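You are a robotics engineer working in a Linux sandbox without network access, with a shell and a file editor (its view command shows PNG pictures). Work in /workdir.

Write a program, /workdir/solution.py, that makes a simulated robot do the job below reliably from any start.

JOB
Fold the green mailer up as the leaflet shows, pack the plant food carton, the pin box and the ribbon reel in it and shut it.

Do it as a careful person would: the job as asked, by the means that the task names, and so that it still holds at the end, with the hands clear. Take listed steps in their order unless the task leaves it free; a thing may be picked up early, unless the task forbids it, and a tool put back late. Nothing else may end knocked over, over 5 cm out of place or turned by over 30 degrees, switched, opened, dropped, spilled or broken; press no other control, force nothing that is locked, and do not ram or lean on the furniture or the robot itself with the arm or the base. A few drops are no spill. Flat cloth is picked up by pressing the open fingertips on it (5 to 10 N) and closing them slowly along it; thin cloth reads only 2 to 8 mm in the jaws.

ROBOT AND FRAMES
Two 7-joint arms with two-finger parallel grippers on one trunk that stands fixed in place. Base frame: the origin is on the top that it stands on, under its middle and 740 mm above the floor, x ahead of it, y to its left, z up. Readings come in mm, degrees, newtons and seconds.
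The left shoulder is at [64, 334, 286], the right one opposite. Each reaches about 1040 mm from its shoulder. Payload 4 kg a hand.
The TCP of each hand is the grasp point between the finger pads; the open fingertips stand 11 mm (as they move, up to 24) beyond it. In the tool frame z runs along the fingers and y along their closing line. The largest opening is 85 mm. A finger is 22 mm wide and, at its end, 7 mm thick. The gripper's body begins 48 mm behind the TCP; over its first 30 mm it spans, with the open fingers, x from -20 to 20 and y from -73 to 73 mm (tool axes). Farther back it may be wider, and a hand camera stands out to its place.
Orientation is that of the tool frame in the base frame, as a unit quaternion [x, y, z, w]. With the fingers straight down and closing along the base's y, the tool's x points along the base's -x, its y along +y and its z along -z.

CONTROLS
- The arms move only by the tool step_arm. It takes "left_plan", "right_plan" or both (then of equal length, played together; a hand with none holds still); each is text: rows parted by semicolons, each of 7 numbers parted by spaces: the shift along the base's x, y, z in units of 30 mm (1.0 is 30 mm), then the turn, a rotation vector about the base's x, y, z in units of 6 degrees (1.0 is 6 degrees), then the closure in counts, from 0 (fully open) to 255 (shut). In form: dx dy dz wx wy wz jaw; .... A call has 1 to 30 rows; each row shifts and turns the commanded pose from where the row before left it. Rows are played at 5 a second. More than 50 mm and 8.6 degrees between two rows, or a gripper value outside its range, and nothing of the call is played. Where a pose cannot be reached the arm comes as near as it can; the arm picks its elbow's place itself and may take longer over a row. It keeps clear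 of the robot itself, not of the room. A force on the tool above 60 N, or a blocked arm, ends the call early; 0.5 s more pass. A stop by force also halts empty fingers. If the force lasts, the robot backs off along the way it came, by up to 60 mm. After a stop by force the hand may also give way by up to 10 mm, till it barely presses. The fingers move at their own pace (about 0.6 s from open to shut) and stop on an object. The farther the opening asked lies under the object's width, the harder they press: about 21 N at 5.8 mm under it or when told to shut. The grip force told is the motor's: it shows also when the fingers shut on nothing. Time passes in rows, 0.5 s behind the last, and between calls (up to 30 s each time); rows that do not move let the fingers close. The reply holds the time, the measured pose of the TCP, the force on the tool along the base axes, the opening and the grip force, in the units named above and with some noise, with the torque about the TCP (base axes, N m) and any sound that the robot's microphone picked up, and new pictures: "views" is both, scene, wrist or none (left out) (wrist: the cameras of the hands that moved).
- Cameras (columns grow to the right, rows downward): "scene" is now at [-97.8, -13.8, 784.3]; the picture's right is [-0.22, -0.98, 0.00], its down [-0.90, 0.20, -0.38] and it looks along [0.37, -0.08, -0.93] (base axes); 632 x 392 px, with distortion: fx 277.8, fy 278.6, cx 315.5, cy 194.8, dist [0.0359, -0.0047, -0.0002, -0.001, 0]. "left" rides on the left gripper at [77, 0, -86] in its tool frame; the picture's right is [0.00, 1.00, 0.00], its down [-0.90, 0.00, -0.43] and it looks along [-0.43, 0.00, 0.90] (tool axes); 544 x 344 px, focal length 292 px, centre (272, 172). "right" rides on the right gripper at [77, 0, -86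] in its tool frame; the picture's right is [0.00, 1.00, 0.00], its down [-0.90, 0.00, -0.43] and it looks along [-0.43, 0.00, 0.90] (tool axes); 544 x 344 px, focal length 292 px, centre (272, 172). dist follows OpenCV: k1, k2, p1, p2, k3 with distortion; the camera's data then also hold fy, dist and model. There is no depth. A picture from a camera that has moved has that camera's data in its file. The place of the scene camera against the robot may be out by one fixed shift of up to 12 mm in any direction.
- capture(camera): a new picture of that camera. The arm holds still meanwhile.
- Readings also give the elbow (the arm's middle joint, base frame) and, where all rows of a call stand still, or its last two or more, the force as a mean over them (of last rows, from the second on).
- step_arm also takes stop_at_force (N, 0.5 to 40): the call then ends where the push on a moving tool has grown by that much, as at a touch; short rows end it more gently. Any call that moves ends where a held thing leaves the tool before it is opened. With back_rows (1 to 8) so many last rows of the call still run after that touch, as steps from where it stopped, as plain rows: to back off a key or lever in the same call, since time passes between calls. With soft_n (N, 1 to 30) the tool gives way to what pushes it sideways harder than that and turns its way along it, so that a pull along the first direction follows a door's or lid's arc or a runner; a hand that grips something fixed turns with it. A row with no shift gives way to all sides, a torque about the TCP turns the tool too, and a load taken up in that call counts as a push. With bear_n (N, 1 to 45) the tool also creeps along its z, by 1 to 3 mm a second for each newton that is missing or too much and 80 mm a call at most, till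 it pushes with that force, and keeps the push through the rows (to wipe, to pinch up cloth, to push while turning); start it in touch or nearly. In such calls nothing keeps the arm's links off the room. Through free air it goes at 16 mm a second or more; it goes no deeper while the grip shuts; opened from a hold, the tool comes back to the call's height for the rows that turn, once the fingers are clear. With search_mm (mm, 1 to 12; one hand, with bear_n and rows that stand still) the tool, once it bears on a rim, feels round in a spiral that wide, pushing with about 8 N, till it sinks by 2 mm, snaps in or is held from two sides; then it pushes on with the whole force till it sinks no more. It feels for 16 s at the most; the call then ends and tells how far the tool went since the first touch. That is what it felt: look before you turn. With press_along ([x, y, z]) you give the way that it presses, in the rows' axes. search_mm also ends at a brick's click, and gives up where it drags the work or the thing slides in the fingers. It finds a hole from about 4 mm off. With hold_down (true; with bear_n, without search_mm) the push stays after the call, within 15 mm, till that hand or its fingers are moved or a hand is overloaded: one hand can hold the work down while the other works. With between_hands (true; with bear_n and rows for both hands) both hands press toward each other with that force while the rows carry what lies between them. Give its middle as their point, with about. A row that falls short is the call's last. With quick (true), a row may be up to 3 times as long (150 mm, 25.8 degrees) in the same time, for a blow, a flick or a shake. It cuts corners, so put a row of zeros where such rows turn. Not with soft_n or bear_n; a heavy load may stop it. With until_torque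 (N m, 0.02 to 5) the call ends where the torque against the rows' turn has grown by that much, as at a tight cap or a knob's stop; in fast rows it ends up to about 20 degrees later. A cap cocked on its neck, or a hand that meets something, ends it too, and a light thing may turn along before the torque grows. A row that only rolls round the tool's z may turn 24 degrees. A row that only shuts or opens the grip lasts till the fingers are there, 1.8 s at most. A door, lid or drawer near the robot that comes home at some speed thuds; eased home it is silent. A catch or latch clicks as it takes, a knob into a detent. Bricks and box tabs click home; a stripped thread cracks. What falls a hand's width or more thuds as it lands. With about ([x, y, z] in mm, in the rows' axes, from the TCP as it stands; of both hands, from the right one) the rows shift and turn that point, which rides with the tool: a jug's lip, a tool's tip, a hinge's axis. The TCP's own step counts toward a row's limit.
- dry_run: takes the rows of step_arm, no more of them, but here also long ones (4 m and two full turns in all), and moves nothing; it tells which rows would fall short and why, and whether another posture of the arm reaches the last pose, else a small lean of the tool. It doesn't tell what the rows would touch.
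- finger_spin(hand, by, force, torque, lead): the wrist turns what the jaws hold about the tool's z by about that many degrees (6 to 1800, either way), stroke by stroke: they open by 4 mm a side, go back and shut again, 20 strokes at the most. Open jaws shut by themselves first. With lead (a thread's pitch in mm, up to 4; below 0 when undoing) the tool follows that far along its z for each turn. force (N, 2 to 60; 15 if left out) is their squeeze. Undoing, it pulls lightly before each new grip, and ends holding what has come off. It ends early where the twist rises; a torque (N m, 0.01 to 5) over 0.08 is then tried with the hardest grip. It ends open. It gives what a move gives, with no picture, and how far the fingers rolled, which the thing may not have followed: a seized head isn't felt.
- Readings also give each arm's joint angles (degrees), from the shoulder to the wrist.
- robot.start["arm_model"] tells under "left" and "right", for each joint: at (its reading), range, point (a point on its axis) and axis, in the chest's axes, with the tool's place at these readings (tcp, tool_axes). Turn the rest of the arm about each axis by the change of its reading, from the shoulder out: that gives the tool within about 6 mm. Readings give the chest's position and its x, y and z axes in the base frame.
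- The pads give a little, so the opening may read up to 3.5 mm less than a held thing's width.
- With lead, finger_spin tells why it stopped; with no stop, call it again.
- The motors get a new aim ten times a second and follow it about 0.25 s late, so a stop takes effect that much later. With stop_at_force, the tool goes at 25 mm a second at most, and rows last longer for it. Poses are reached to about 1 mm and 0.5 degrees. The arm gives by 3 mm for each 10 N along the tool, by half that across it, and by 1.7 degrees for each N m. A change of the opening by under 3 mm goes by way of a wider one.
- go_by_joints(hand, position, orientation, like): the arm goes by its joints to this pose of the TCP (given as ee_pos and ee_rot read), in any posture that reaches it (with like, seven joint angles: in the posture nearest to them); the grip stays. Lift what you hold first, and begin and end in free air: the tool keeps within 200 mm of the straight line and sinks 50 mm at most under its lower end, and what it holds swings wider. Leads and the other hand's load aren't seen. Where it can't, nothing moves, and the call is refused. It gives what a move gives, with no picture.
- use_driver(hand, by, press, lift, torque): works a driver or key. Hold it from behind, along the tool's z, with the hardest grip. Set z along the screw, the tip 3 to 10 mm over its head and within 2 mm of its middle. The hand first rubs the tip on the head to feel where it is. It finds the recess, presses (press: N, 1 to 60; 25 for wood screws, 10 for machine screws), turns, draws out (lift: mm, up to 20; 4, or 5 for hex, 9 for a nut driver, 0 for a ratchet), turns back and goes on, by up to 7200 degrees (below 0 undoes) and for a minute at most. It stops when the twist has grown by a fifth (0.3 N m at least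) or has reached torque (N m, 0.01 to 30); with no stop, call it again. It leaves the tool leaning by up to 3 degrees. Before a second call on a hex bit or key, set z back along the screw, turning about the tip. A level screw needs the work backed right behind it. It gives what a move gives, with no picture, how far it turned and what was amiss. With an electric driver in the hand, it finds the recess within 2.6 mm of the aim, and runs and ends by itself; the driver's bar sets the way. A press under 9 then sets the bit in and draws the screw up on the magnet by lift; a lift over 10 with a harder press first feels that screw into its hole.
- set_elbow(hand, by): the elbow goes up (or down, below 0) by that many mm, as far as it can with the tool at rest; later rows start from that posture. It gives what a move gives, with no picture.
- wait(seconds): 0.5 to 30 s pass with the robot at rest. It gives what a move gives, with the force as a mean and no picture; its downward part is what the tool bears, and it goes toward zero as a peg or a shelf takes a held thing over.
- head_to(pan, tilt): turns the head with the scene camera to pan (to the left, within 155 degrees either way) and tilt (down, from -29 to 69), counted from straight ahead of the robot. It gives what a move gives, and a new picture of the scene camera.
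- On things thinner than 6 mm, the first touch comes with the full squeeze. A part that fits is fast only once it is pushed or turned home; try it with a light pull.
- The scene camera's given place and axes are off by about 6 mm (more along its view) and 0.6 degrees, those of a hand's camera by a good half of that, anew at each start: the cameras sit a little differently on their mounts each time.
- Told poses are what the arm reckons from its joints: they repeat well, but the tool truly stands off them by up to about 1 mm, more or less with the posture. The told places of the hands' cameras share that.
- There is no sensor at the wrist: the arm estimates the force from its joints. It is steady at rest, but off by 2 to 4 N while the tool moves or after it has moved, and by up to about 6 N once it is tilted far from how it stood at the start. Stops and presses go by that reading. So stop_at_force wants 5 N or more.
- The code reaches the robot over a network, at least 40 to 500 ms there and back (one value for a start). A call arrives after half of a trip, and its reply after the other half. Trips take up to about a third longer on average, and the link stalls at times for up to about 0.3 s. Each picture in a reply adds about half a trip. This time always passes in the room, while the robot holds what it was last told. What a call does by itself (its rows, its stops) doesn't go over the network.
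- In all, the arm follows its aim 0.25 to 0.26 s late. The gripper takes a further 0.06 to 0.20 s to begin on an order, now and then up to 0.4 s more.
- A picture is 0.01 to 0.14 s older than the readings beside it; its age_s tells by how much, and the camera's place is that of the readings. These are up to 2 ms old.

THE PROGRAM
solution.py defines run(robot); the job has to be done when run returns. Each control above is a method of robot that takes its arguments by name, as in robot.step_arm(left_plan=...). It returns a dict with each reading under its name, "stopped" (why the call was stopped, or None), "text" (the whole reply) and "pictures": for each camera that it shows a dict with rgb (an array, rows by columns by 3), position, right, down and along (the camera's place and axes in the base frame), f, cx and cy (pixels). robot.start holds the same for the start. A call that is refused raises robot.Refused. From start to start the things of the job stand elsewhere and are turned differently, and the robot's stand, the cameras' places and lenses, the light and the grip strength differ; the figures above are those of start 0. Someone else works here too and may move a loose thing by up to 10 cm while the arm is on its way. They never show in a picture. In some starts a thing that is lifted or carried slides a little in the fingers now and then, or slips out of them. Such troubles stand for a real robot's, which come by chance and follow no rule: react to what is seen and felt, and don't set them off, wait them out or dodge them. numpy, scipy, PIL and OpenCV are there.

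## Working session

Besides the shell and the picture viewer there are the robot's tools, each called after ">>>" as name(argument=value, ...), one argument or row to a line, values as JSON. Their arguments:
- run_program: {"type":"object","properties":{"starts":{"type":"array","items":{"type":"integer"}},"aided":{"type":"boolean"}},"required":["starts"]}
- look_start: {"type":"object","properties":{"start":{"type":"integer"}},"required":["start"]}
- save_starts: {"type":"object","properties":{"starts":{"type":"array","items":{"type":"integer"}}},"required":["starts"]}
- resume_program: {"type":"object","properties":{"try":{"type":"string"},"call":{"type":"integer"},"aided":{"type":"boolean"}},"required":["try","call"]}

Start 0 reads:
clock: 0.0
left_ee_pos: [376.2, -10.2, 277.7]
left_ee_rot: [0.0, 1.0, 0.0, 0.0]
left_wrist_force: [0.0, 0.0, 0.0]
left_torque: [0.0, 0.0, 0.0]
left_grip_width: 85.1
left_gripper_force: 0.2
left_joint angles: [46.7, 22.7, -0.3, 83.4, 0.1, 73.9, 132.9]
left_elbow: [175.0, 215.9, 674.2]
right_ee_pos: [405.8, -412.3, 324.7]
right_ee_rot: [0.0, 1.0, 0.001, 0.0]
right_wrist_force: [0.0, 0.0, 0.0]
right_torque: [0.0, 0.0, 0.0]
right_grip_width: 85.1
right_gripper_force: 0.0
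right_joint angles: [52.1, 22.9, 92.4, 97.8, -23.1, 83.8, -136.8]
right_elbow: [173.8, -202.9, 670.9]
chest position: [-0.1, 0.0, 285.6]
chest axes: [[1.0, 0.0, 0.0], [0.0, 1.0, 0.0], [0.0, 0.0, 1.0]]
head pan, tilt: [-12.5, 67.9]
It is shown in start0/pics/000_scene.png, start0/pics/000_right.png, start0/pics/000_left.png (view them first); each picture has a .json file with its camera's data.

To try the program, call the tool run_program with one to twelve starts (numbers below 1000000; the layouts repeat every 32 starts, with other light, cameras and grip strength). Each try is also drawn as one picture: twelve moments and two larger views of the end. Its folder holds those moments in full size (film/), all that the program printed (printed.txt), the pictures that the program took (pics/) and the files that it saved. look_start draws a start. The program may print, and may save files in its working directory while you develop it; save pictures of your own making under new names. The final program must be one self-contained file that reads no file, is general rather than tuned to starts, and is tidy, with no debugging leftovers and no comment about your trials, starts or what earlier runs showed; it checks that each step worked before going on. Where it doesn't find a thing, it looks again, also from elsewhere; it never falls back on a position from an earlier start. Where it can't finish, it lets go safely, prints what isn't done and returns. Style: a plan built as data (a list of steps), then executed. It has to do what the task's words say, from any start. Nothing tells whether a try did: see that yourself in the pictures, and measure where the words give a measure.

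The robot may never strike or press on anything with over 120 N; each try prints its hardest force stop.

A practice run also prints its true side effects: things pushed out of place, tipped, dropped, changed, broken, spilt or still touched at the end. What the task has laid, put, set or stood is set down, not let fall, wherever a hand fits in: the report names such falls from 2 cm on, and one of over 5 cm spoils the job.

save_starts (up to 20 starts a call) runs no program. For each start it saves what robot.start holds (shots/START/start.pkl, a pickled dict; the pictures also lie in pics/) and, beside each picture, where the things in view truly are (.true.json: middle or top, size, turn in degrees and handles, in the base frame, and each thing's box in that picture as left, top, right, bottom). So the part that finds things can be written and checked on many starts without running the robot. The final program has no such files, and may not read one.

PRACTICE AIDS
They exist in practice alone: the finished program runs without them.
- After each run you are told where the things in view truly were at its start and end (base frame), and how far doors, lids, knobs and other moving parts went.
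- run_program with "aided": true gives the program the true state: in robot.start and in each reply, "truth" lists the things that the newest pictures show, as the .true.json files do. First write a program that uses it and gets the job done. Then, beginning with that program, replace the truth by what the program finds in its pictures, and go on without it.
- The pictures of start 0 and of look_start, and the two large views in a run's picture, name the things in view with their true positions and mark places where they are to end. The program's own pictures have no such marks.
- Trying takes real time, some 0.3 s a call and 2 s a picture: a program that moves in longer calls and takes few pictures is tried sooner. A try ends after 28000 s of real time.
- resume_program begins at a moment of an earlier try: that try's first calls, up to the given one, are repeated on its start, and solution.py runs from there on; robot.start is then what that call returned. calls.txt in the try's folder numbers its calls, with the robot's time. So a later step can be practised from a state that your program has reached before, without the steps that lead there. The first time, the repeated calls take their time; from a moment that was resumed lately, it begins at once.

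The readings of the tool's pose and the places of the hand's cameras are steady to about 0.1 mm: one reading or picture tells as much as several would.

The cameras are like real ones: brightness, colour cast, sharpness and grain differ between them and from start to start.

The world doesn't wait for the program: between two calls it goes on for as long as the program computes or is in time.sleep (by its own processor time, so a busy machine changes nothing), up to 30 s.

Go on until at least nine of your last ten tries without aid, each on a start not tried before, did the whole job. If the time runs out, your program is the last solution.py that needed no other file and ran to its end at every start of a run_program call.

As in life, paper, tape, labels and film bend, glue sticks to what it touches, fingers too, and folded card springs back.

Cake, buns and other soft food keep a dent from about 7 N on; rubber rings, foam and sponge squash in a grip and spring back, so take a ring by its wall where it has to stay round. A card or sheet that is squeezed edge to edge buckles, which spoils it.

```bash
cd /workdir; ls -laR . | head -50; cat start0/pics/*.json
```

```text
.:
total 16
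drwxr-xr-x  4 agent agent 4096 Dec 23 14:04 .
drwxr-xr-x 22 root  root  4096 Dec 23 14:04 ..
drwxr-xr-x  2 agent agent 4096 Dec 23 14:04 pics
drwxr-xr-x  3 agent agent 4096 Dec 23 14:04 start0

./pics:
total 8
drwxr-xr-x 2 agent agent 4096 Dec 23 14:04 .
drwxr-xr-x 4 agent agent 4096 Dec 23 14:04 ..

./start0:
total 12
drwxr-xr-x 3 agent agent 4096 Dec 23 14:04 .
drwxr-xr-x 4 agent agent 4096 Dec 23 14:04 ..
drwxr-xr-x 2 agent agent 4096 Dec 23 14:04 pics

./start0/pics:
total 932
drwxr-xr-x 2 agent agent   4096 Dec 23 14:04 .
drwxr-xr-x 3 agent agent   4096 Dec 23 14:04 ..
-rw-r--r-- 1 agent agent    194 Jan  1  1970 000_left.json
-rw-r--r-- 1 agent agent 275262 Jan  1  1970 000_left.png
-rw-r--r-- 1 agent agent    194 Jan  1  1970 000_right.json
-rw-r--r-- 1 agent agent 230299 Jan  1  1970 000_right.png
-rw-r--r-- 1 agent agent    275 Jan  1  1970 000_scene.json
-rw-r--r-- 1 agent agent 418290 Jan  1  1970 000_scene.png
{"position": [299.3, -10.2, 363.8], "right": [-0.0004, 1.0, -0.0009], "down": [0.9026, 0.0007, 0.4305], "along": [0.4305, -0.0006, -0.9026], "f": 292.2, "cx": 272.0, "cy": 172.0, "age_s": 0.079}{"position": [328.7, -412.2, 409.4], "right": [-0.0001, 1.0, 0.0003], "down": [0.9026, -0.0001, 0.4305], "along": [0.4305, 0.0003, -0.9026], "f": 292.2, "cx": 272.0, "cy": 172.0, "age_s": 0.082}{"position": [-97.8, -13.8, 784.3], "right": [-0.2166, -0.9763, 0.0], "down": [-0.9043, 0.2006, -0.3767], "along": [0.3678, -0.0816, -0.9263], "f": 277.8, "cx": 315.5, "cy": 194.8, "fy": 278.6, "dist": [0.0359, -0.0047, -0.0002, -0.001, 0], "model": "radial", "age_s": 0.075}
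```

View /workdir/start0/pics/000_scene.png

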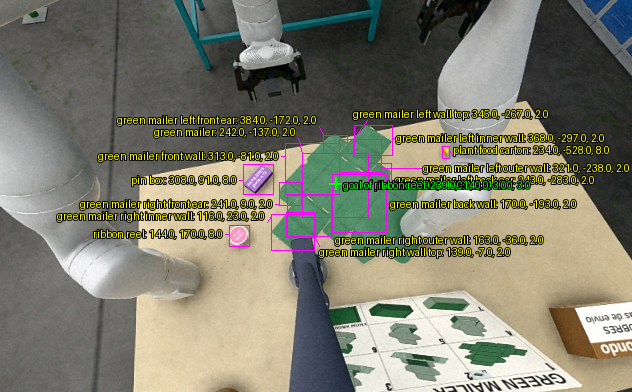

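View /workdir/start0/pics/000_right.png

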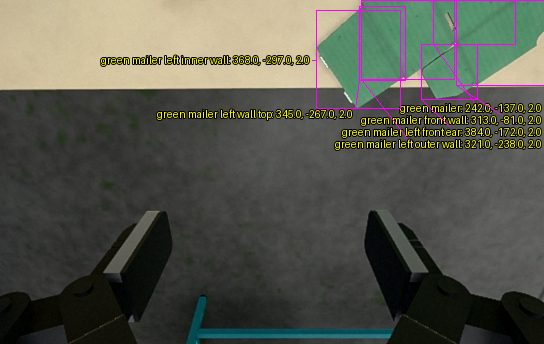

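View /workdir/start0/pics/000_left.png

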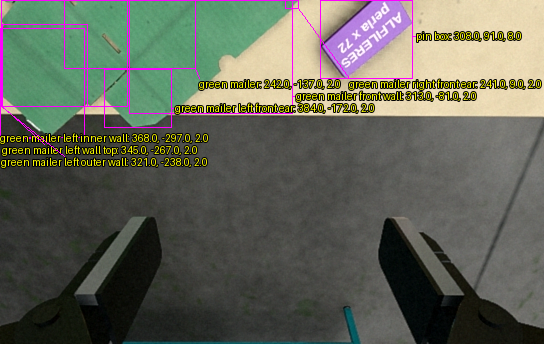

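>>> save_starts(
  starts=[0,1,2,3,4,5,6,7,8,9,10,11,12,13,14,15],
)

```text
shots/0: start.pkl, pics/000_scene.true.json, pics/000_right.true.json, pics/000_left.true.json
shots/1: start.pkl, pics/000_scene.true.json, pics/000_right.true.json, pics/000_left.true.json
shots/2: start.pkl, pics/000_scene.true.json, pics/000_right.true.json, pics/000_left.true.json
shots/3: start.pkl, pics/000_scene.true.json, pics/000_right.true.json, pics/000_left.true.json
shots/4: start.pkl, pics/000_scene.true.json, pics/000_right.true.json, pics/000_left.true.json
shots/5: start.pkl, pics/000_scene.true.json, pics/000_right.true.json, pics/000_left.true.json
shots/6: start.pkl, pics/000_scene.true.json, pics/000_right.true.json, pics/000_left.true.json
shots/7: start.pkl, pics/000_scene.true.json, pics/000_right.true.json, pics/000_left.true.json
shots/8: start.pkl, pics/000_scene.true.json, pics/000_right.true.json, pics/000_left.true.json
shots/9: start.pkl, pics/000_scene.true.json, pics/000_right.true.json, pics/000_left.true.json
shots/10: start.pkl, pics/000_scene.true.json, pics/000_right.true.json, pics/000_left.true.json
shots/11: start.pkl, pics/000_scene.true.json, pics/000_right.true.json, pics/000_left.true.json
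shots/12: start.pkl, pics/000_scene.true.json, pics/000_right.true.json, pics/000_left.true.json
shots/13: start.pkl, pics/000_scene.true.json, pics/000_right.true.json, pics/000_left.true.json
shots/14: start.pkl, pics/000_scene.true.json, pics/000_right.true.json, pics/000_left.true.json
shots/15: start.pkl, pics/000_scene.true.json, pics/000_right.true.json, pics/000_left.true.json
```

```bash
cd /workdir; ls -R shots | head -40; ls pics | head; nproc; free -g; python3 -c "import cv2,scipy,numpy;print(cv2.__version__,scipy.__version__,numpy.__version__)"; pip list 2>/dev/null
```

```text
shots:
0
1
10
11
12
13
14
15
2
3
4
5
6
7
8
9

shots/0:
pics
start.pkl

shots/0/pics:
000_left.json
000_left.png
000_left.true.json
000_right.json
000_right.png
000_right.true.json
000_scene.json
000_scene.png
000_scene.true.json

shots/1:
pics
start.pkl

shots/1/pics:
000_left.json
000_left.png
2
               total        used        free      shared  buff/cache   available
Mem:               3           0           3           0           0           3
Swap:              0           0           0
4.12.0 1.16.1 2.3.5
```

```bash
cd /workdir; cat shots/0/pics/000_scene.true.json; echo; python3 -c "
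import pickle
d=pickle.load(open('shots/0/start.pkl','rb'))
for k,v in d.items():
    if k=='pictures':
        for c,p in v.items(): print(c,{a:(b if a!='rgb' else b.shape) for a,b in p.items()})
    else: print(k,':',v)
"
```

```text
{"time_s": 0.0, "things": [{"name": "green mailer", "centre": [242.0, -137.0, 2.0], "size": [186.0, 113.0, 3.0], "yaw": 128.0, "tilt": 0, "foot_top_z": [0.0, 3.0], "box": [302, 153, 368, 217]}, {"name": "plant food carton", "centre": [234.0, -528.0, 8.0], "size": [100.0, 50.0, 16.0], "yaw": -173.0, "tilt": 0, "foot_top_z": [0.0, 16.0], "box": [442, 146, 449, 158]}, {"name": "green mailer inside", "top": [239.0, -140.0, 3.0], "size": [142.0, 86.0], "yaw": 128.0}, {"name": "pin box", "centre": [308.0, 91.0, 8.0], "size": [85.0, 45.0, 16.0], "yaw": -49.0, "tilt": 0, "foot_top_z": [0.0, 16.0], "box": [243, 164, 273, 194]}, {"name": "ribbon reel", "centre": [144.0, 170.0, 8.0], "size": [54.0, 54.0, 16.0], "yaw": 125.0, "tilt": 0, "foot_top_z": [0.0, 16.0], "box": [229, 225, 249, 246]}, {"name": "green mailer front wall", "centre": [313.0, -81.0, 2.0], "moves": "turns", "axis": [0.62, -0.79, 0.0], "pivot": [286.0, -102.0, 2.0], "now": 0.0, "shut_open": [90.0, 0.0], "box": [285, 143, 339, 194]}, {"name": "green mailer right front ear", "centre": [241.0, 9.0, 2.0], "handles": [[226.0, 22.0, 2.0]], "moves": "turns", "axis": [0.79, 0.62, 0.0], "pivot": [258.0, -10.0, 2.0], "now": -0.0, "shut_open": [90.0, 0.0], "box": [279, 182, 301, 205]}, {"name": "green mailer left front ear", "centre": [384.0, -172.0, 2.0], "handles": [[392.0, -190.0, 2.0]], "moves": "turns", "axis": [-0.79, -0.62, 0.0], "pivot": [370.0, -151.0, 2.0], "now": -0.0, "shut_open": [90.0, 0.0], "box": [323, 135, 347, 153]}, {"name": "green mailer left inner wall", "centre": [368.0,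 -297.0, 2.0], "handles": [[384.0, -317.0, 2.0]], "moves": "turns", "axis": [-0.79, -0.62, 0.0], "pivot": [347.0, -270.0, 2.0], "now": 0.0, "shut_open": [90.0, 0.0], "box": [354, 125, 392, 155]}, {"name": "green mailer right outer wall", "centre": [163.0, -36.0, 2.0], "moves": "turns", "axis": [0.79, 0.62, 0.0], "pivot": [184.0, -64.0, 2.0], "now": -0.0, "shut_open": [90.0, 0.0], "box": [287, 195, 331, 236]}, {"name": "green mailer left wall top", "centre": [345.0, -267.0, 2.0], "moves": "turns", "axis": [-0.79, -0.62, 0.0], "pivot": [342.0, -265.0, 2.0], "now": 0.0, "shut_open": [90.0, 0.0], "box": [353, 139, 381, 157]}, {"name": "green mailer left outer wall", "centre": [321.0, -238.0, 2.0], "moves": "turns", "axis": [-0.79, -0.62, 0.0], "pivot": [300.0, -210.0, 2.0], "now": -0.0, "shut_open": [90.0, 0.0], "box": [339, 139, 381, 172]}, {"name": "green mailer right wall top", "centre": [139.0, -7.0, 2.0], "moves": "turns", "axis": [0.79, 0.62, 0.0], "pivot": [142.0, -9.0, 2.0], "now": 0.0, "shut_open": [90.0, 0.0], "box": [286, 212, 315, 237]}, {"name": "green mailer right inner wall", "centre": [116.0, 23.0, 2.0], "handles": [[100.0, 43.0, 2.0]], "moves": "turns", "axis": [0.79, 0.62, 0.0], "pivot": [137.0, -4.0, 2.0], "now": 0.0, "shut_open": [90.0, 0.0], "box": [271, 214, 314, 250]}, {"name": "green mailer left back ear", "centre": [243.0, -283.0, 2.0], "handles": [[258.0, -296.0, 2.0]], "moves": "turns", "axis": [-0.79, -0.62, 0.0], "pivot": [225.0, -264.0, 2.0], "now": 0.0, "shut_open": [90.0, 0.0], "box": [368, 163, 391, 186]}, {"name": "green mailer back wall", "centre": [170.0, -193.0, 2.0], "moves": "turns", "axis": [-0.62, 0.79, 0.0], "pivot": [198.0, -172.0, 2.0], "now": -0.0, "shut_open": [90.0, 0.0], "box": [332, 174, 386, 232]}]}
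stopped : None
text : clock: 0.0
left_ee_pos: [376.2, -10.2, 277.7]
left_ee_rot: [0.0, 1.0, 0.0, 0.0]
left_wrist_force: [0.0, 0.0, 0.0]
left_torque: [0.0, 0.0, 0.0]
left_grip_width: 85.1
left_gripper_force: 0.2
left_joint angles: [46.7, 22.7, -0.3, 83.4, 0.1, 73.9, 132.9]
left_elbow: [175.0, 215.9, 674.2]
right_ee_pos: [405.8, -412.3, 324.7]
right_ee_rot: [0.0, 1.0, 0.001, 0.0]
right_wrist_force: [0.0, 0.0, 0.0]
right_torque: [0.0, 0.0, 0.0]
right_grip_width: 85.1
right_gripper_force: 0.0
right_joint angles: [52.1, 22.9, 92.4, 97.8, -23.1, 83.8, -136.8]
right_elbow: [173.8, -202.9, 670.9]
chest position: [-0.1, 0.0, 285.6]
chest axes: [[1.0, 0.0, 0.0], [0.0, 1.0, 0.0], [0.0, 0.0, 1.0]]
head pan, tilt: [-12.5, 67.9]
clock : 0.0
left_ee_pos : [376.2, -10.2, 277.7]
left_ee_rot : [0.0, 1.0, 0.0, 0.0]
left_wrist_force : [0.0, 0.0, 0.0]
left_torque : [0.0, 0.0, 0.0]
left_grip_width : 85.1
left_gripper_force : 0.2
left_joint angles : [46.7, 22.7, -0.3, 83.4, 0.1, 73.9, 132.9]
left_elbow : [175.0, 215.9, 674.2]
right_ee_pos : [405.8, -412.3, 324.7]
right_ee_rot : [0.0, 1.0, 0.001, 0.0]
right_wrist_force : [0.0, 0.0, 0.0]
right_torque : [0.0, 0.0, 0.0]
right_grip_width : 85.1
right_gripper_force : 0.0
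right_joint angles : [52.1, 22.9, 92.4, 97.8, -23.1, 83.8, -136.8]
right_elbow : [173.8, -202.9, 670.9]
chest position : [-0.1, 0.0, 285.6]
chest axes : [[1.0, 0.0, 0.0], [0.0, 1.0, 0.0], [0.0, 0.0, 1.0]]
head pan, tilt : [-12.5, 67.9]
scene {'position': array([-97.8, -13.8, 784.3]), 'right': array([-0.2166, -0.9763,  0.    ]), 'down': array([-0.9043,  0.2006, -0.3767]), 'along': array([ 0.3678, -0.0816, -0.9263]), 'f': 277.8, 'cx': 315.5, 'cy': 194.8, 'fy': 278.6, 'dist': array([ 0.0359, -0.0047, -0.0002, -0.001 ,  0.    ]), 'model': 'radial', 'age_s': 0.075, 'rgb': (392, 632, 3)}
right {'position': array([ 328.7, -412.2,  409.4]), 'right': array([-1.e-04,  1.e+00,  3.e-04]), 'down': array([ 9.026e-01, -1.000e-04,  4.305e-01]), 'along': array([ 4.305e-01,  3.000e-04, -9.026e-01]), 'f': 292.2, 'cx': 272.0, 'cy': 172.0, 'age_s': 0.082, 'rgb': (344, 544, 3)}
left {'position': array([299.3, -10.2, 363.8]), 'right': array([-4.e-04,  1.e+00, -9.e-04]), 'down': array([9.026e-01, 7.000e-04, 4.305e-01]), 'along': array([ 4.305e-01, -6.000e-04, -9.026e-01]), 'f': 292.2, 'cx': 272.0, 'cy': 172.0, 'age_s': 0.079, 'rgb': (344, 544, 3)}
arm_model : {'left': {'at': [46.7, 22.66, -0.33, 83.39, 0.13, 73.9, 132.94], 'range': [[-175.0, 175.0], [-126.0, 126.0], [-175.0, 175.0], [2.0, 145.0], [-175.0, 175.0], [-117.0, 117.0], [-175.0, 175.0]], 'point': [[60.0, 330.0, -128.3], [63.9, 333.7, 0.0], [124.1, 279.1, 194.2], [175.1, 215.8, 388.3], [306.9, 64.8, 330.7], [376.2, -9.8, 301.4], [376.1, -10.0, 134.0]], 'axis': [[0.0, 0.0, -1.0], [0.7277, 0.6859, 0.0], [0.2642, -0.2803, 0.9228], [0.7314, 0.682, -0.0022], [0.655, -0.7033, -0.2765], [0.7318, 0.6815, -0.0001], [0.0005, -0.0006, -1.0]], 'slides': [False, False, False, False, False, False, False], 'tcp': [376.2, -10.1, -8.1], 'tool_axes': [[-1.0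, -0.0004, -0.0005], [-0.0004, 1.0, -0.0006], [0.0005, -0.0006, -1.0]]}, 'right': {'at': [52.09, 22.93, 92.42, 97.79, -23.11, 83.79, -136.81], 'range': [[-175.0, 175.0], [-126.0, 126.0], [-175.0, 175.0], [2.0, 145.0], [-175.0, 175.0], [-117.0, 117.0], [-175.0, 175.0]], 'point': [[60.0, -330.0, -128.3], [64.2, -333.3, 0.0], [119.6, -272.6, 193.8], [173.8, -203.4, 385.1], [328.7, -340.7, 360.0], [405.6, -412.7, 348.5], [405.8, -412.4, 181.0]], 'axis': [[0.0, 0.0, 1.0], [-0.789, 0.6144, 0.0], [-0.2394, -0.3074, -0.921], [0.5987, 0.7001, -0.3892], [-0.7249, 0.6803, 0.1085], [0.6844, 0.7291, 0.001], [-0.0005, -0.0009, 1.0]], 'slides': [False, False, False, False, False, False, False], 'tcp': [405.9, -412.3, 39.0], 'tool_axes': [[-1.0, 0.0, -0.0005], [0.0, 1.0, 0.0009], [0.0005, 0.0009, -1.0]]}}
```

View /workdir/shots/0/pics/000_scene.png

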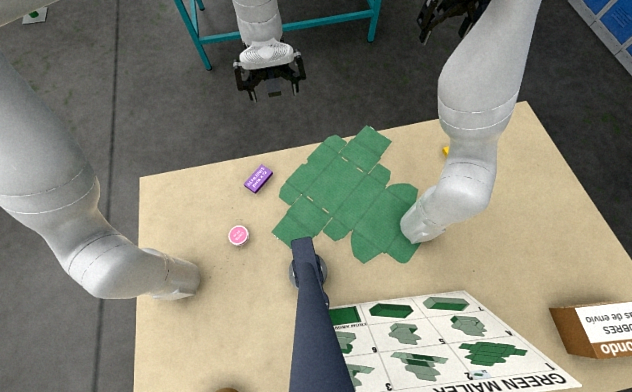

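>>> save_starts(
  starts=[16,17,18,19,20,21,22,23,24,25,26,27,28,29,30,31],
)

```text
shots/16: start.pkl, pics/000_scene.true.json, pics/000_right.true.json, pics/000_left.true.json
shots/17: start.pkl, pics/000_scene.true.json, pics/000_right.true.json, pics/000_left.true.json
shots/18: start.pkl, pics/000_scene.true.json, pics/000_right.true.json, pics/000_left.true.json
shots/19: start.pkl, pics/000_scene.true.json, pics/000_right.true.json, pics/000_left.true.json
shots/20: start.pkl, pics/000_scene.true.json, pics/000_right.true.json, pics/000_left.true.json
shots/21: start.pkl, pics/000_scene.true.json, pics/000_right.true.json, pics/000_left.true.json
shots/22: start.pkl, pics/000_scene.true.json, pics/000_right.true.json, pics/000_left.true.json
shots/23: start.pkl, pics/000_scene.true.json, pics/000_right.true.json, pics/000_left.true.json
shots/24: start.pkl, pics/000_scene.true.json, pics/000_right.true.json, pics/000_left.true.json
shots/25: start.pkl, pics/000_scene.true.json, pics/000_right.true.json, pics/000_left.true.json
shots/26: start.pkl, pics/000_scene.true.json, pics/000_right.true.json, pics/000_left.true.json
shots/27: start.pkl, pics/000_scene.true.json, pics/000_right.true.json, pics/000_left.true.json
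shots/28: start.pkl, pics/000_scene.true.json, pics/000_right.true.json, pics/000_left.true.json
shots/29: start.pkl, pics/000_scene.true.json, pics/000_right.true.json, pics/000_left.true.json
shots/30: start.pkl, pics/000_scene.true.json, pics/000_right.true.json, pics/000_left.true.json
shots/31: start.pkl, pics/000_scene.true.json, pics/000_right.true.json, pics/000_left.true.json
```

```bash
cd /workdir; mkdir -p my; cat > my/sheet.py <<'E'
import sys
from PIL import Image
def sheet(paths,out,cols=3,scale=1.0):
    ims=[Image.open(p).convert('RGB') for p in paths]
    ims=[i.resize((int(i.width*scale),int(i.height*scale)),Image.LANCZOS) for i in ims]
    w=max(i.width for i in ims);h=max(i.height for i in ims)
    rows=(len(ims)+cols-1)//cols
    S=Image.new('RGB',(w*cols,h*rows))
    for k,i in enumerate(ims): S.paste(i,((k%cols)*w,(k//cols)*h))
    S.save(out)
if __name__=='__main__':
    sheet(sys.argv[4:],sys.argv[1],int(sys.argv[2]),float(sys.argv[3]))
E
python3 my/sheet.py my/a.png 3 1 $(for i in 1 2 3 4 5 6 7 8 9; do echo shots/$i/pics/000_scene.png; done)
python3 - <<'E'
import json,pickle
import numpy as np
for s in range(32):
    T={}
    for c in ['scene','left','right']:
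        for t in json.load(open(f'shots/{s}/pics/000_{c}.true.json'))['things']: T[t['name']]=t
    d=pickle.load(open(f'shots/{s}/start.pkl','rb'))
    o=[]
    for n,t in T.items():
        if 'moves' in t or 'inside' in n: continue
        o.append(f"{n[:9]} {[int(x) for x in t['centre']]} {[int(x) for x in t['size']]} {int(t['yaw'])}")
    print(s,' | '.join(sorted(o)), d['chest position'], d['head pan, tilt'], d['arm_model']['left']['point'][0])
E
```

```text
0 green mai [242, -137, 2] [186, 113, 3] 128 | pin box [308, 91, 8] [85, 45, 16] -49 | plant foo [234, -528, 8] [100, 50, 16] -173 | ribbon re [144, 170, 8] [54, 54, 16] 125 [-0.1, 0.0, 285.6] [-12.5, 67.9] [60.0, 330.0, -128.3]
1 green mai [179, -11, 2] [186, 113, 3] 101 | pin box [329, 94, 8] [85, 45, 16] -80 | plant foo [177, -536, 8] [100, 50, 16] 132 | ribbon re [253, 281, 8] [54, 54, 16] 44 [-0.3, -0.0, 285.9] [-14.5, 66.0] [60.0, 330.0, -128.3]
2 green mai [226, -25, 2] [186, 113, 3] 108 | pin box [206, 395, 8] [85, 45, 16] 125 | plant foo [264, -346, 8] [100, 50, 16] 118 | ribbon re [217, 263, 8] [54, 54, 16] 122 [0.2, 0.2, 285.8] [-4.7, 68.8] [60.0, 330.0, -128.3]
3 green mai [254, -255, 2] [186, 113, 3] 96 | pin box [266, 106, 8] [85, 45, 16] -128 | plant foo [80, -550, 8] [100, 50, 16] 147 | ribbon re [22, 128, 8] [54, 54, 16] -20 [-0.2, 0.1, 285.8] [-26.4, 63.8] [60.0, 330.0, -128.3]
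4 envelope  [570, 650, 40] [160, 100, 80] -96 | green mai [77, 152, 2] [186, 113, 3] -86 | leaflet [522, 275, 133] [420, 193, 265] -83 | pin box [16, -197, 8] [85, 45, 16] -39 | plant foo [274, 437, 8] [100, 50, 16] 3 | ribbon re [221, -61, 8] [54, 54, 16] -45 [0.1, -0.1, 285.7] [5.1, 71.6] [60.0, 330.0, -128.3]
5 green mai [280, -165, 2] [186, 113, 3] 98 | pin box [91, 104, 8] [85, 45, 16] 81 | plant foo [207, -521, 8] [100, 50, 16] -33 | ribbon re [154, 202, 8] [54, 54, 16] -60 [-0.1, -0.1, 285.6] [-29.3, 65.9] [60.0, 330.0, -128.3]
6 green mai [99, -161, 2] [186, 113, 3] -88 | leaflet [554, -148, 133] [420, 193, 265] -102 | pin box [348, -404, 8] [85, 45, 16] 152 | plant foo [53, 168, 8] [100, 50, 16] -6 | ribbon re [233, -358, 8] [54, 54, 16] -30 | tape roll [610, -600, 24] [108, 108, 48] -90 [0.1, 0.0, 285.9] [-5.5, 68.1] [60.0, 330.0, -128.3]
7 envelope  [620, 700, 40] [160, 100, 80] -96 | green mai [114, 164, 2] [186, 113, 3] -112 | leaflet [517, 368, 133] [420, 193, 265] -75 | pin box [125, -137, 8] [85, 45, 16] 157 | plant foo [154, 589, 8] [100, 50, 16] -37 | ribbon re [326, -139, 8] [54, 54, 16] -125 [-0.2, -0.2, 285.7] [25.8, 68.8] [60.0, 330.0, -128.3]
8 envelope  [620, 300, 40] [160, 100, 80] -96 | green mai [122, -160, 2] [186, 113, 3] -99 | leaflet [527, -270, 133] [420, 193, 265] -109 | pin box [198, -422, 8] [85, 45, 16] -63 | plant foo [177, 154, 8] [100, 50, 16] -5 | ribbon re [86, -553, 8] [54, 54, 16] 118 | tape roll [610, -600, 24] [108, 108, 48] -90 [-0.0, -0.1, 285.7] [-45.8, 61.7] [60.0, 330.0, -128.3]
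9 green mai [233, -23, 2] [186, 113, 3] 109 | pin box [35, 201, 8] [85, 45, 16] 176 | plant foo [260, -382, 8] [100, 50, 16] -154 | ribbon re [164, 289, 8] [54, 54, 16] 128 [-0.1, 0.0, 285.8] [-3.9, 71.6] [60.0, 330.0, -128.3]
10 envelope  [620, 600, 40] [160, 100, 80] -96 | green mai [128, 156, 2] [186, 113, 3] -78 | leaflet [565, 136, 133] [420, 193, 265] -107 | pin box [138, -167, 8] [85, 45, 16] -108 | plant foo [315, 410, 8] [100, 50, 16] 126 | ribbon re [288, -129, 8] [54, 54, 16] 87 [0.1, 0.1, 285.7] [31.2, 67.5] [60.0, 330.0, -128.3]
11 green mai [193, -280, 2] [186, 113, 3] -84 | leaflet [596, -366, 133] [420, 193, 265] -95 | pin box [110, -693, 8] [85, 45, 16] 158 | plant foo [301, 16, 8] [100, 50, 16] 66 | tape roll [610, -700, 24] [108, 108, 48] -90 [0.2, 0.1, 285.8] [-32.9, 62.8] [60.0, 330.0, -128.3]
12 green mai [244, 109, 2] [186, 113, 3] 71 | pin box [260, 429, 8] [85, 45, 16] 59 | plant foo [259, -309, 8] [100, 50, 16] -102 | ribbon re [397, 261, 8] [54, 54, 16] -141 [0.0, 0.1, 285.7] [-1.8, 62.1] [60.0, 330.0, -128.3]
13 green mai [302, 46, 2] [186, 113, 3] 101 | pin box [234, 349, 8] [85, 45, 16] 159 | plant foo [280, -257, 8] [100, 50, 16] 113 | ribbon re [385, 280, 8] [54, 54, 16] -112 [-0.1, 0.1, 285.8] [4.6, 62.0] [60.0, 330.0, -128.3]
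14 envelope  [620, 600, 40] [160, 100, 80] -96 | green mai [108, 141, 2] [186, 113, 3] -89 | leaflet [580, 71, 133] [420, 193, 265] -100 | pin box [126, -207, 8] [85, 45, 16] -147 | plant foo [284, 470, 8] [100, 50, 16] 74 | ribbon re [279, -46, 8] [54, 54, 16] -79 [-0.2, 0.1, 285.7] [7.0, 69.9] [60.0, 330.0, -128.3]
15 envelope  [620, 600, 40] [160, 100, 80] -96 | green mai [165, 117, 2] [186, 113, 3] -119 | leaflet [533, 245, 133] [420, 193, 265] -79 | pin box [36, -164, 8] [85, 45, 16] 8 | plant foo [188, 444, 8] [100, 50, 16] 50 | ribbon re [215, -169, 8] [54, 54, 16] 179 [0.0, 0.1, 286.0] [19.1, 71.7] [60.0, 330.0, -128.3]
16 green mai [164, -141, 2] [186, 113, 3] 57 | pin box [182, 142, 8] [85, 45, 16] -27 | plant foo [181, -430, 8] [100, 50, 16] -157 | ribbon re [20, 192, 8] [54, 54, 16] 69 [-0.1, -0.1, 285.7] [-30.9, 68.1] [60.0, 330.0, -128.3]
17 envelope  [620, 700, 40] [160, 100, 80] -96 | green mai [121, 165, 2] [186, 113, 3] -79 | leaflet [524, 152, 133] [420, 193, 265] -93 | pin box [127, -145, 8] [85, 45, 16] 154 | ribbon re [292, -12, 8] [54, 54, 16] -77 [-0.1, 0.2, 285.8] [22.4, 66.6] [60.0, 330.0, -128.3]
18 green mai [289, -157, 2] [186, 113, 3] 110 | pin box [335, 81, 8] [85, 45, 16] -29 | plant foo [262, -545, 8] [100, 50, 16] 119 | ribbon re [148, 205, 8] [54, 54, 16] -44 [0.2, -0.0, 285.8] [-31.5, 68.8] [60.0, 330.0, -128.3]
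19 green mai [177, -71, 2] [186, 113, 3] 125 | pin box [245, 139, 8] [85, 45, 16] 158 | plant foo [50, -564, 8] [100, 50, 16] 22 | ribbon re [23, 200, 8] [54, 54, 16] 80 [0.1, 0.0, 285.9] [-36.2, 68.8] [60.0, 330.0, -128.3]
20 envelope  [620, 600, 40] [160, 100, 80] -96 | green mai [140, 149, 2] [186, 113, 3] -63 | leaflet [558, 190, 133] [420, 193, 265] -83 | pin box [211, -168, 8] [85, 45, 16] -125 | plant foo [299, 421, 8] [100, 50, 16] 167 | ribbon re [94, -125, 8] [54, 54, 16] 112 [-0.0, -0.1, 285.7] [20.9, 68.3] [60.0, 330.0, -128.3]
21 green mai [210, -434, 2] [186, 113, 3] -59 | leaflet [572, -96, 133] [420, 193, 265] -47 | pin box [460, -675, 8] [85, 45, 16] -77 | plant foo [138, -96, 8] [100, 50, 16] 14 | ribbon re [518, -433, 8] [54, 54, 16] 64 [-0.2, 0.0, 285.9] [-56.4, 64.7] [60.0, 330.0, -128.3]
22 green mai [114, -156, 2] [186, 113, 3] -82 | leaflet [569, -25, 133] [420, 193, 265] -90 | pin box [327, -341, 8] [85, 45, 16] -59 | plant foo [150, 164, 8] [100, 50, 16] -127 | ribbon re [225, -427, 8] [54, 54, 16] -158 | tape roll [610, -500, 24] [108, 108, 48] -90 [0.1, 0.0, 286.0] [-12.3, 67.6] [60.0, 330.0, -128.3]
23 green mai [215, -272, 2] [186, 113, 3] 81 | pin box [242, 74, 8] [85, 45, 16] -21 | plant foo [35, -595, 8] [100, 50, 16] -53 | ribbon re [38, 94, 8] [54, 54, 16] 107 [0.1, -0.0, 285.9] [-38.9, 68.8] [60.0, 330.0, -128.3]
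24 envelope  [620, 500, 40] [160, 100, 80] -96 | green mai [181, 71, 2] [186, 113, 3] -122 | leaflet [598, 78, 133] [420, 193, 265] -96 | pin box [155, -216, 8] [85, 45, 16] 10 | plant foo [263, 433, 8] [100, 50, 16] 116 | ribbon re [335, -197, 8] [54, 54, 16] 70 [0.1, 0.0, 285.7] [7.5, 68.2] [60.0, 330.0, -128.3]
25 green mai [291, 86, 2] [186, 113, 3] 111 | pin box [342, 364, 8] [85, 45, 16] 156 | plant foo [134, -206, 8] [100, 50, 16] 102 | ribbon re [75, 231, 8] [54, 54, 16] 146 [-0.0, 0.1, 285.7] [-3.1, 65.4] [60.0, 330.0, -128.3]
26 green mai [203, -443, 2] [186, 113, 3] -65 | leaflet [551, -139, 133] [420, 193, 265] -43 | pin box [519, -592, 8] [85, 45, 16] 4 | plant foo [15, -127, 8] [100, 50, 16] -122 | ribbon re [521, -448, 8] [54, 54, 16] 144 [0.0, 0.1, 285.7] [-47.0, 67.0] [60.0, 330.0, -128.3]
27 green mai [252, -53, 2] [186, 113, 3] 93 | pin box [242, 330, 8] [85, 45, 16] 108 | plant foo [298, -399, 8] [100, 50, 16] 116 | ribbon re [133, 195, 8] [54, 54, 16] 179 [0.1, -0.1, 285.9] [-7.8, 68.8] [60.0, 330.0, -128.3]
28 envelope  [620, 700, 40] [160, 100, 80] -96 | green mai [210, 204, 2] [186, 113, 3] -113 | leaflet [565, 315, 133] [420, 193, 265] -74 | pin box [129, -150, 8] [85, 45, 16] 172 | plant foo [144, 573, 8] [100, 50, 16] -99 | ribbon re [267, -32, 8] [54, 54, 16] 157 [-0.1, -0.1, 285.7] [44.5, 68.8] [60.0, 330.0, -128.3]
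29 green mai [108, -161, 2] [186, 113, 3] -99 | leaflet [507, -103, 133] [420, 193, 265] -73 | pin box [43, -536, 8] [85, 45, 16] 177 | plant foo [60, 176, 8] [100, 50, 16] -59 | ribbon re [322, -419, 8] [54, 54, 16] -155 | tape roll [560, -650, 24] [108, 108, 48] -90 [-0.0, -0.1, 285.8] [-32.1, 66.5] [60.0, 330.0, -128.3]
30 green mai [247, -178, 2] [186, 113, 3] 65 | pin box [207, 148, 8] [85, 45, 16] -52 | plant foo [225, -613, 8] [100, 50, 16] -62 | ribbon re [109, 88, 8] [54, 54, 16] -85 [-0.0, 0.1, 285.8] [-27.5, 66.8] [60.0, 330.0, -128.3]
31 green mai [223, -81, 2] [186, 113, 3] 67 | pin box [351, 204, 8] [85, 45, 16] -158 | plant foo [261, -443, 8] [100, 50, 16] 42 | ribbon re [183, 228, 8] [54, 54, 16] 83 [0.1, -0.0, 285.7] [-8.9, 68.8] [60.0, 330.0, -128.3]
```

View /workdir/my/a.png

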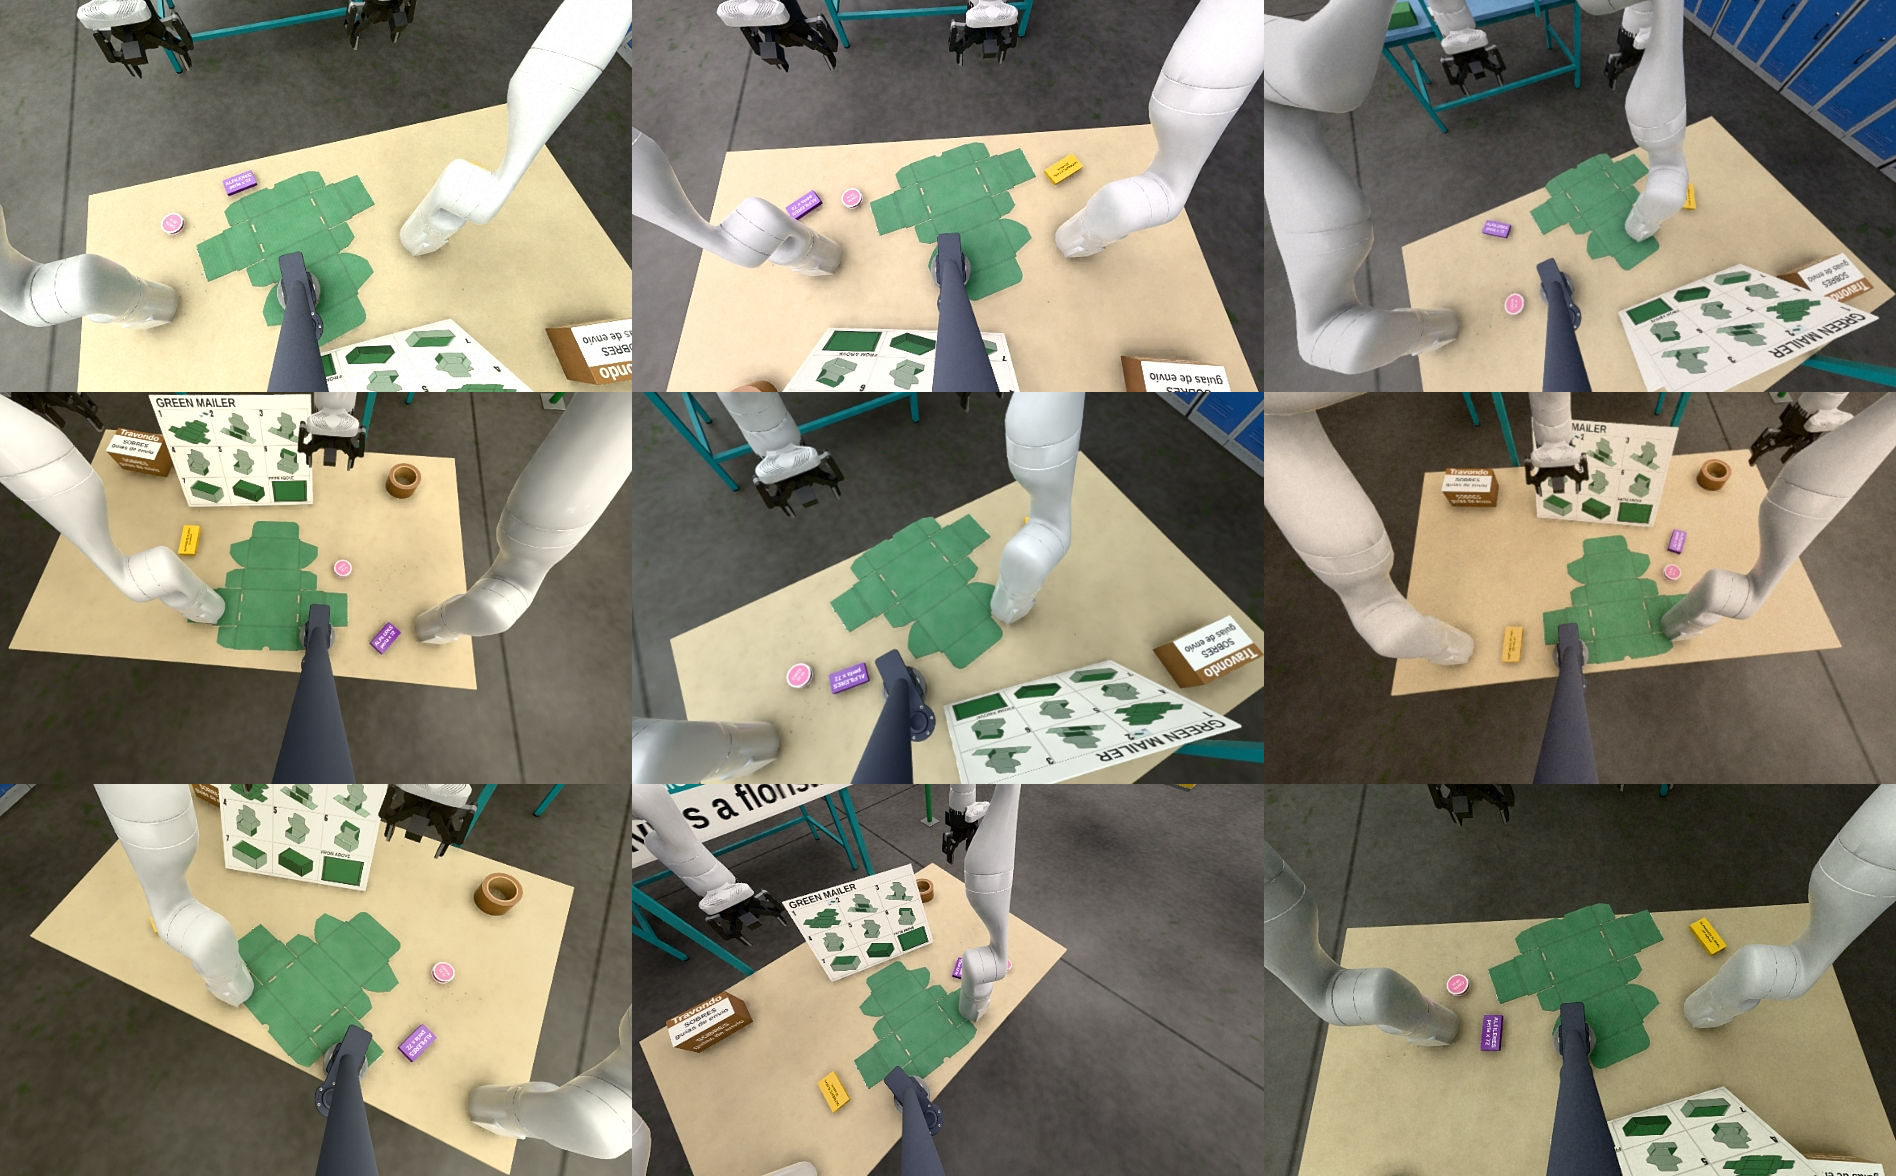

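```bash
cd /workdir; python3 my/sheet.py my/a.png 4 0.75 $(for i in 10 11 12 13 14 15 16 17 18 19 20 21 22 23 24 25 26 27 28 29 30 31; do echo shots/$i/pics/000_scene.png; done)
cat > solution.py <<'E'
import numpy as np
from scipy.spatial.transform import Rotation as R
def look_pose(cam, target, up):
    a=np.array(target,float)-np.array(cam,float); a/=np.linalg.norm(a)
    r=np.cross(a,up); r/=np.linalg.norm(r); d=np.cross(a,r)
    C=np.stack([r,d,a],1)
    T=np.array([[0,1,0],[-0.9026,0,-0.4305],[-0.4305,0,0.9026]]).T
    M=C@T.T
    return np.array(cam)-M@np.array([77,0,-86.]),R.from_matrix(M).as_quat()
def run(robot):
    def go(h,cam,t,up):
        p,q=look_pose(cam,t,up)
        try:
            r=robot.go_by_joints(hand=h,position=list(p),orientation=list(q))
            print(r['text'])
            r=robot.capture(camera=h); print(r['text'], r.keys())
        except robot.Refused as e: print('refused',e)
    go('left',[270,250,350],[522,275,133],[0,0,-1])
    go('left',[360,360,320],[522,375,160],[0,0,-1])
    go('left',[370,170,320],[532,180,160],[0,0,-1])
    go('left',[330,260,230],[470,275,60],[0,0,-1])
    go('left',[220,160,400],[220,160,0],[-1,0,0])
    go('left',[200,160,250],[100,160,0],[-1,0,0])
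    go('right',[250,-100,170],[0,20,20],[0,0,1])
    go('right',[250,-60,170],[60,330,20],[0,0,1])
E
```

```text
(no output)
```

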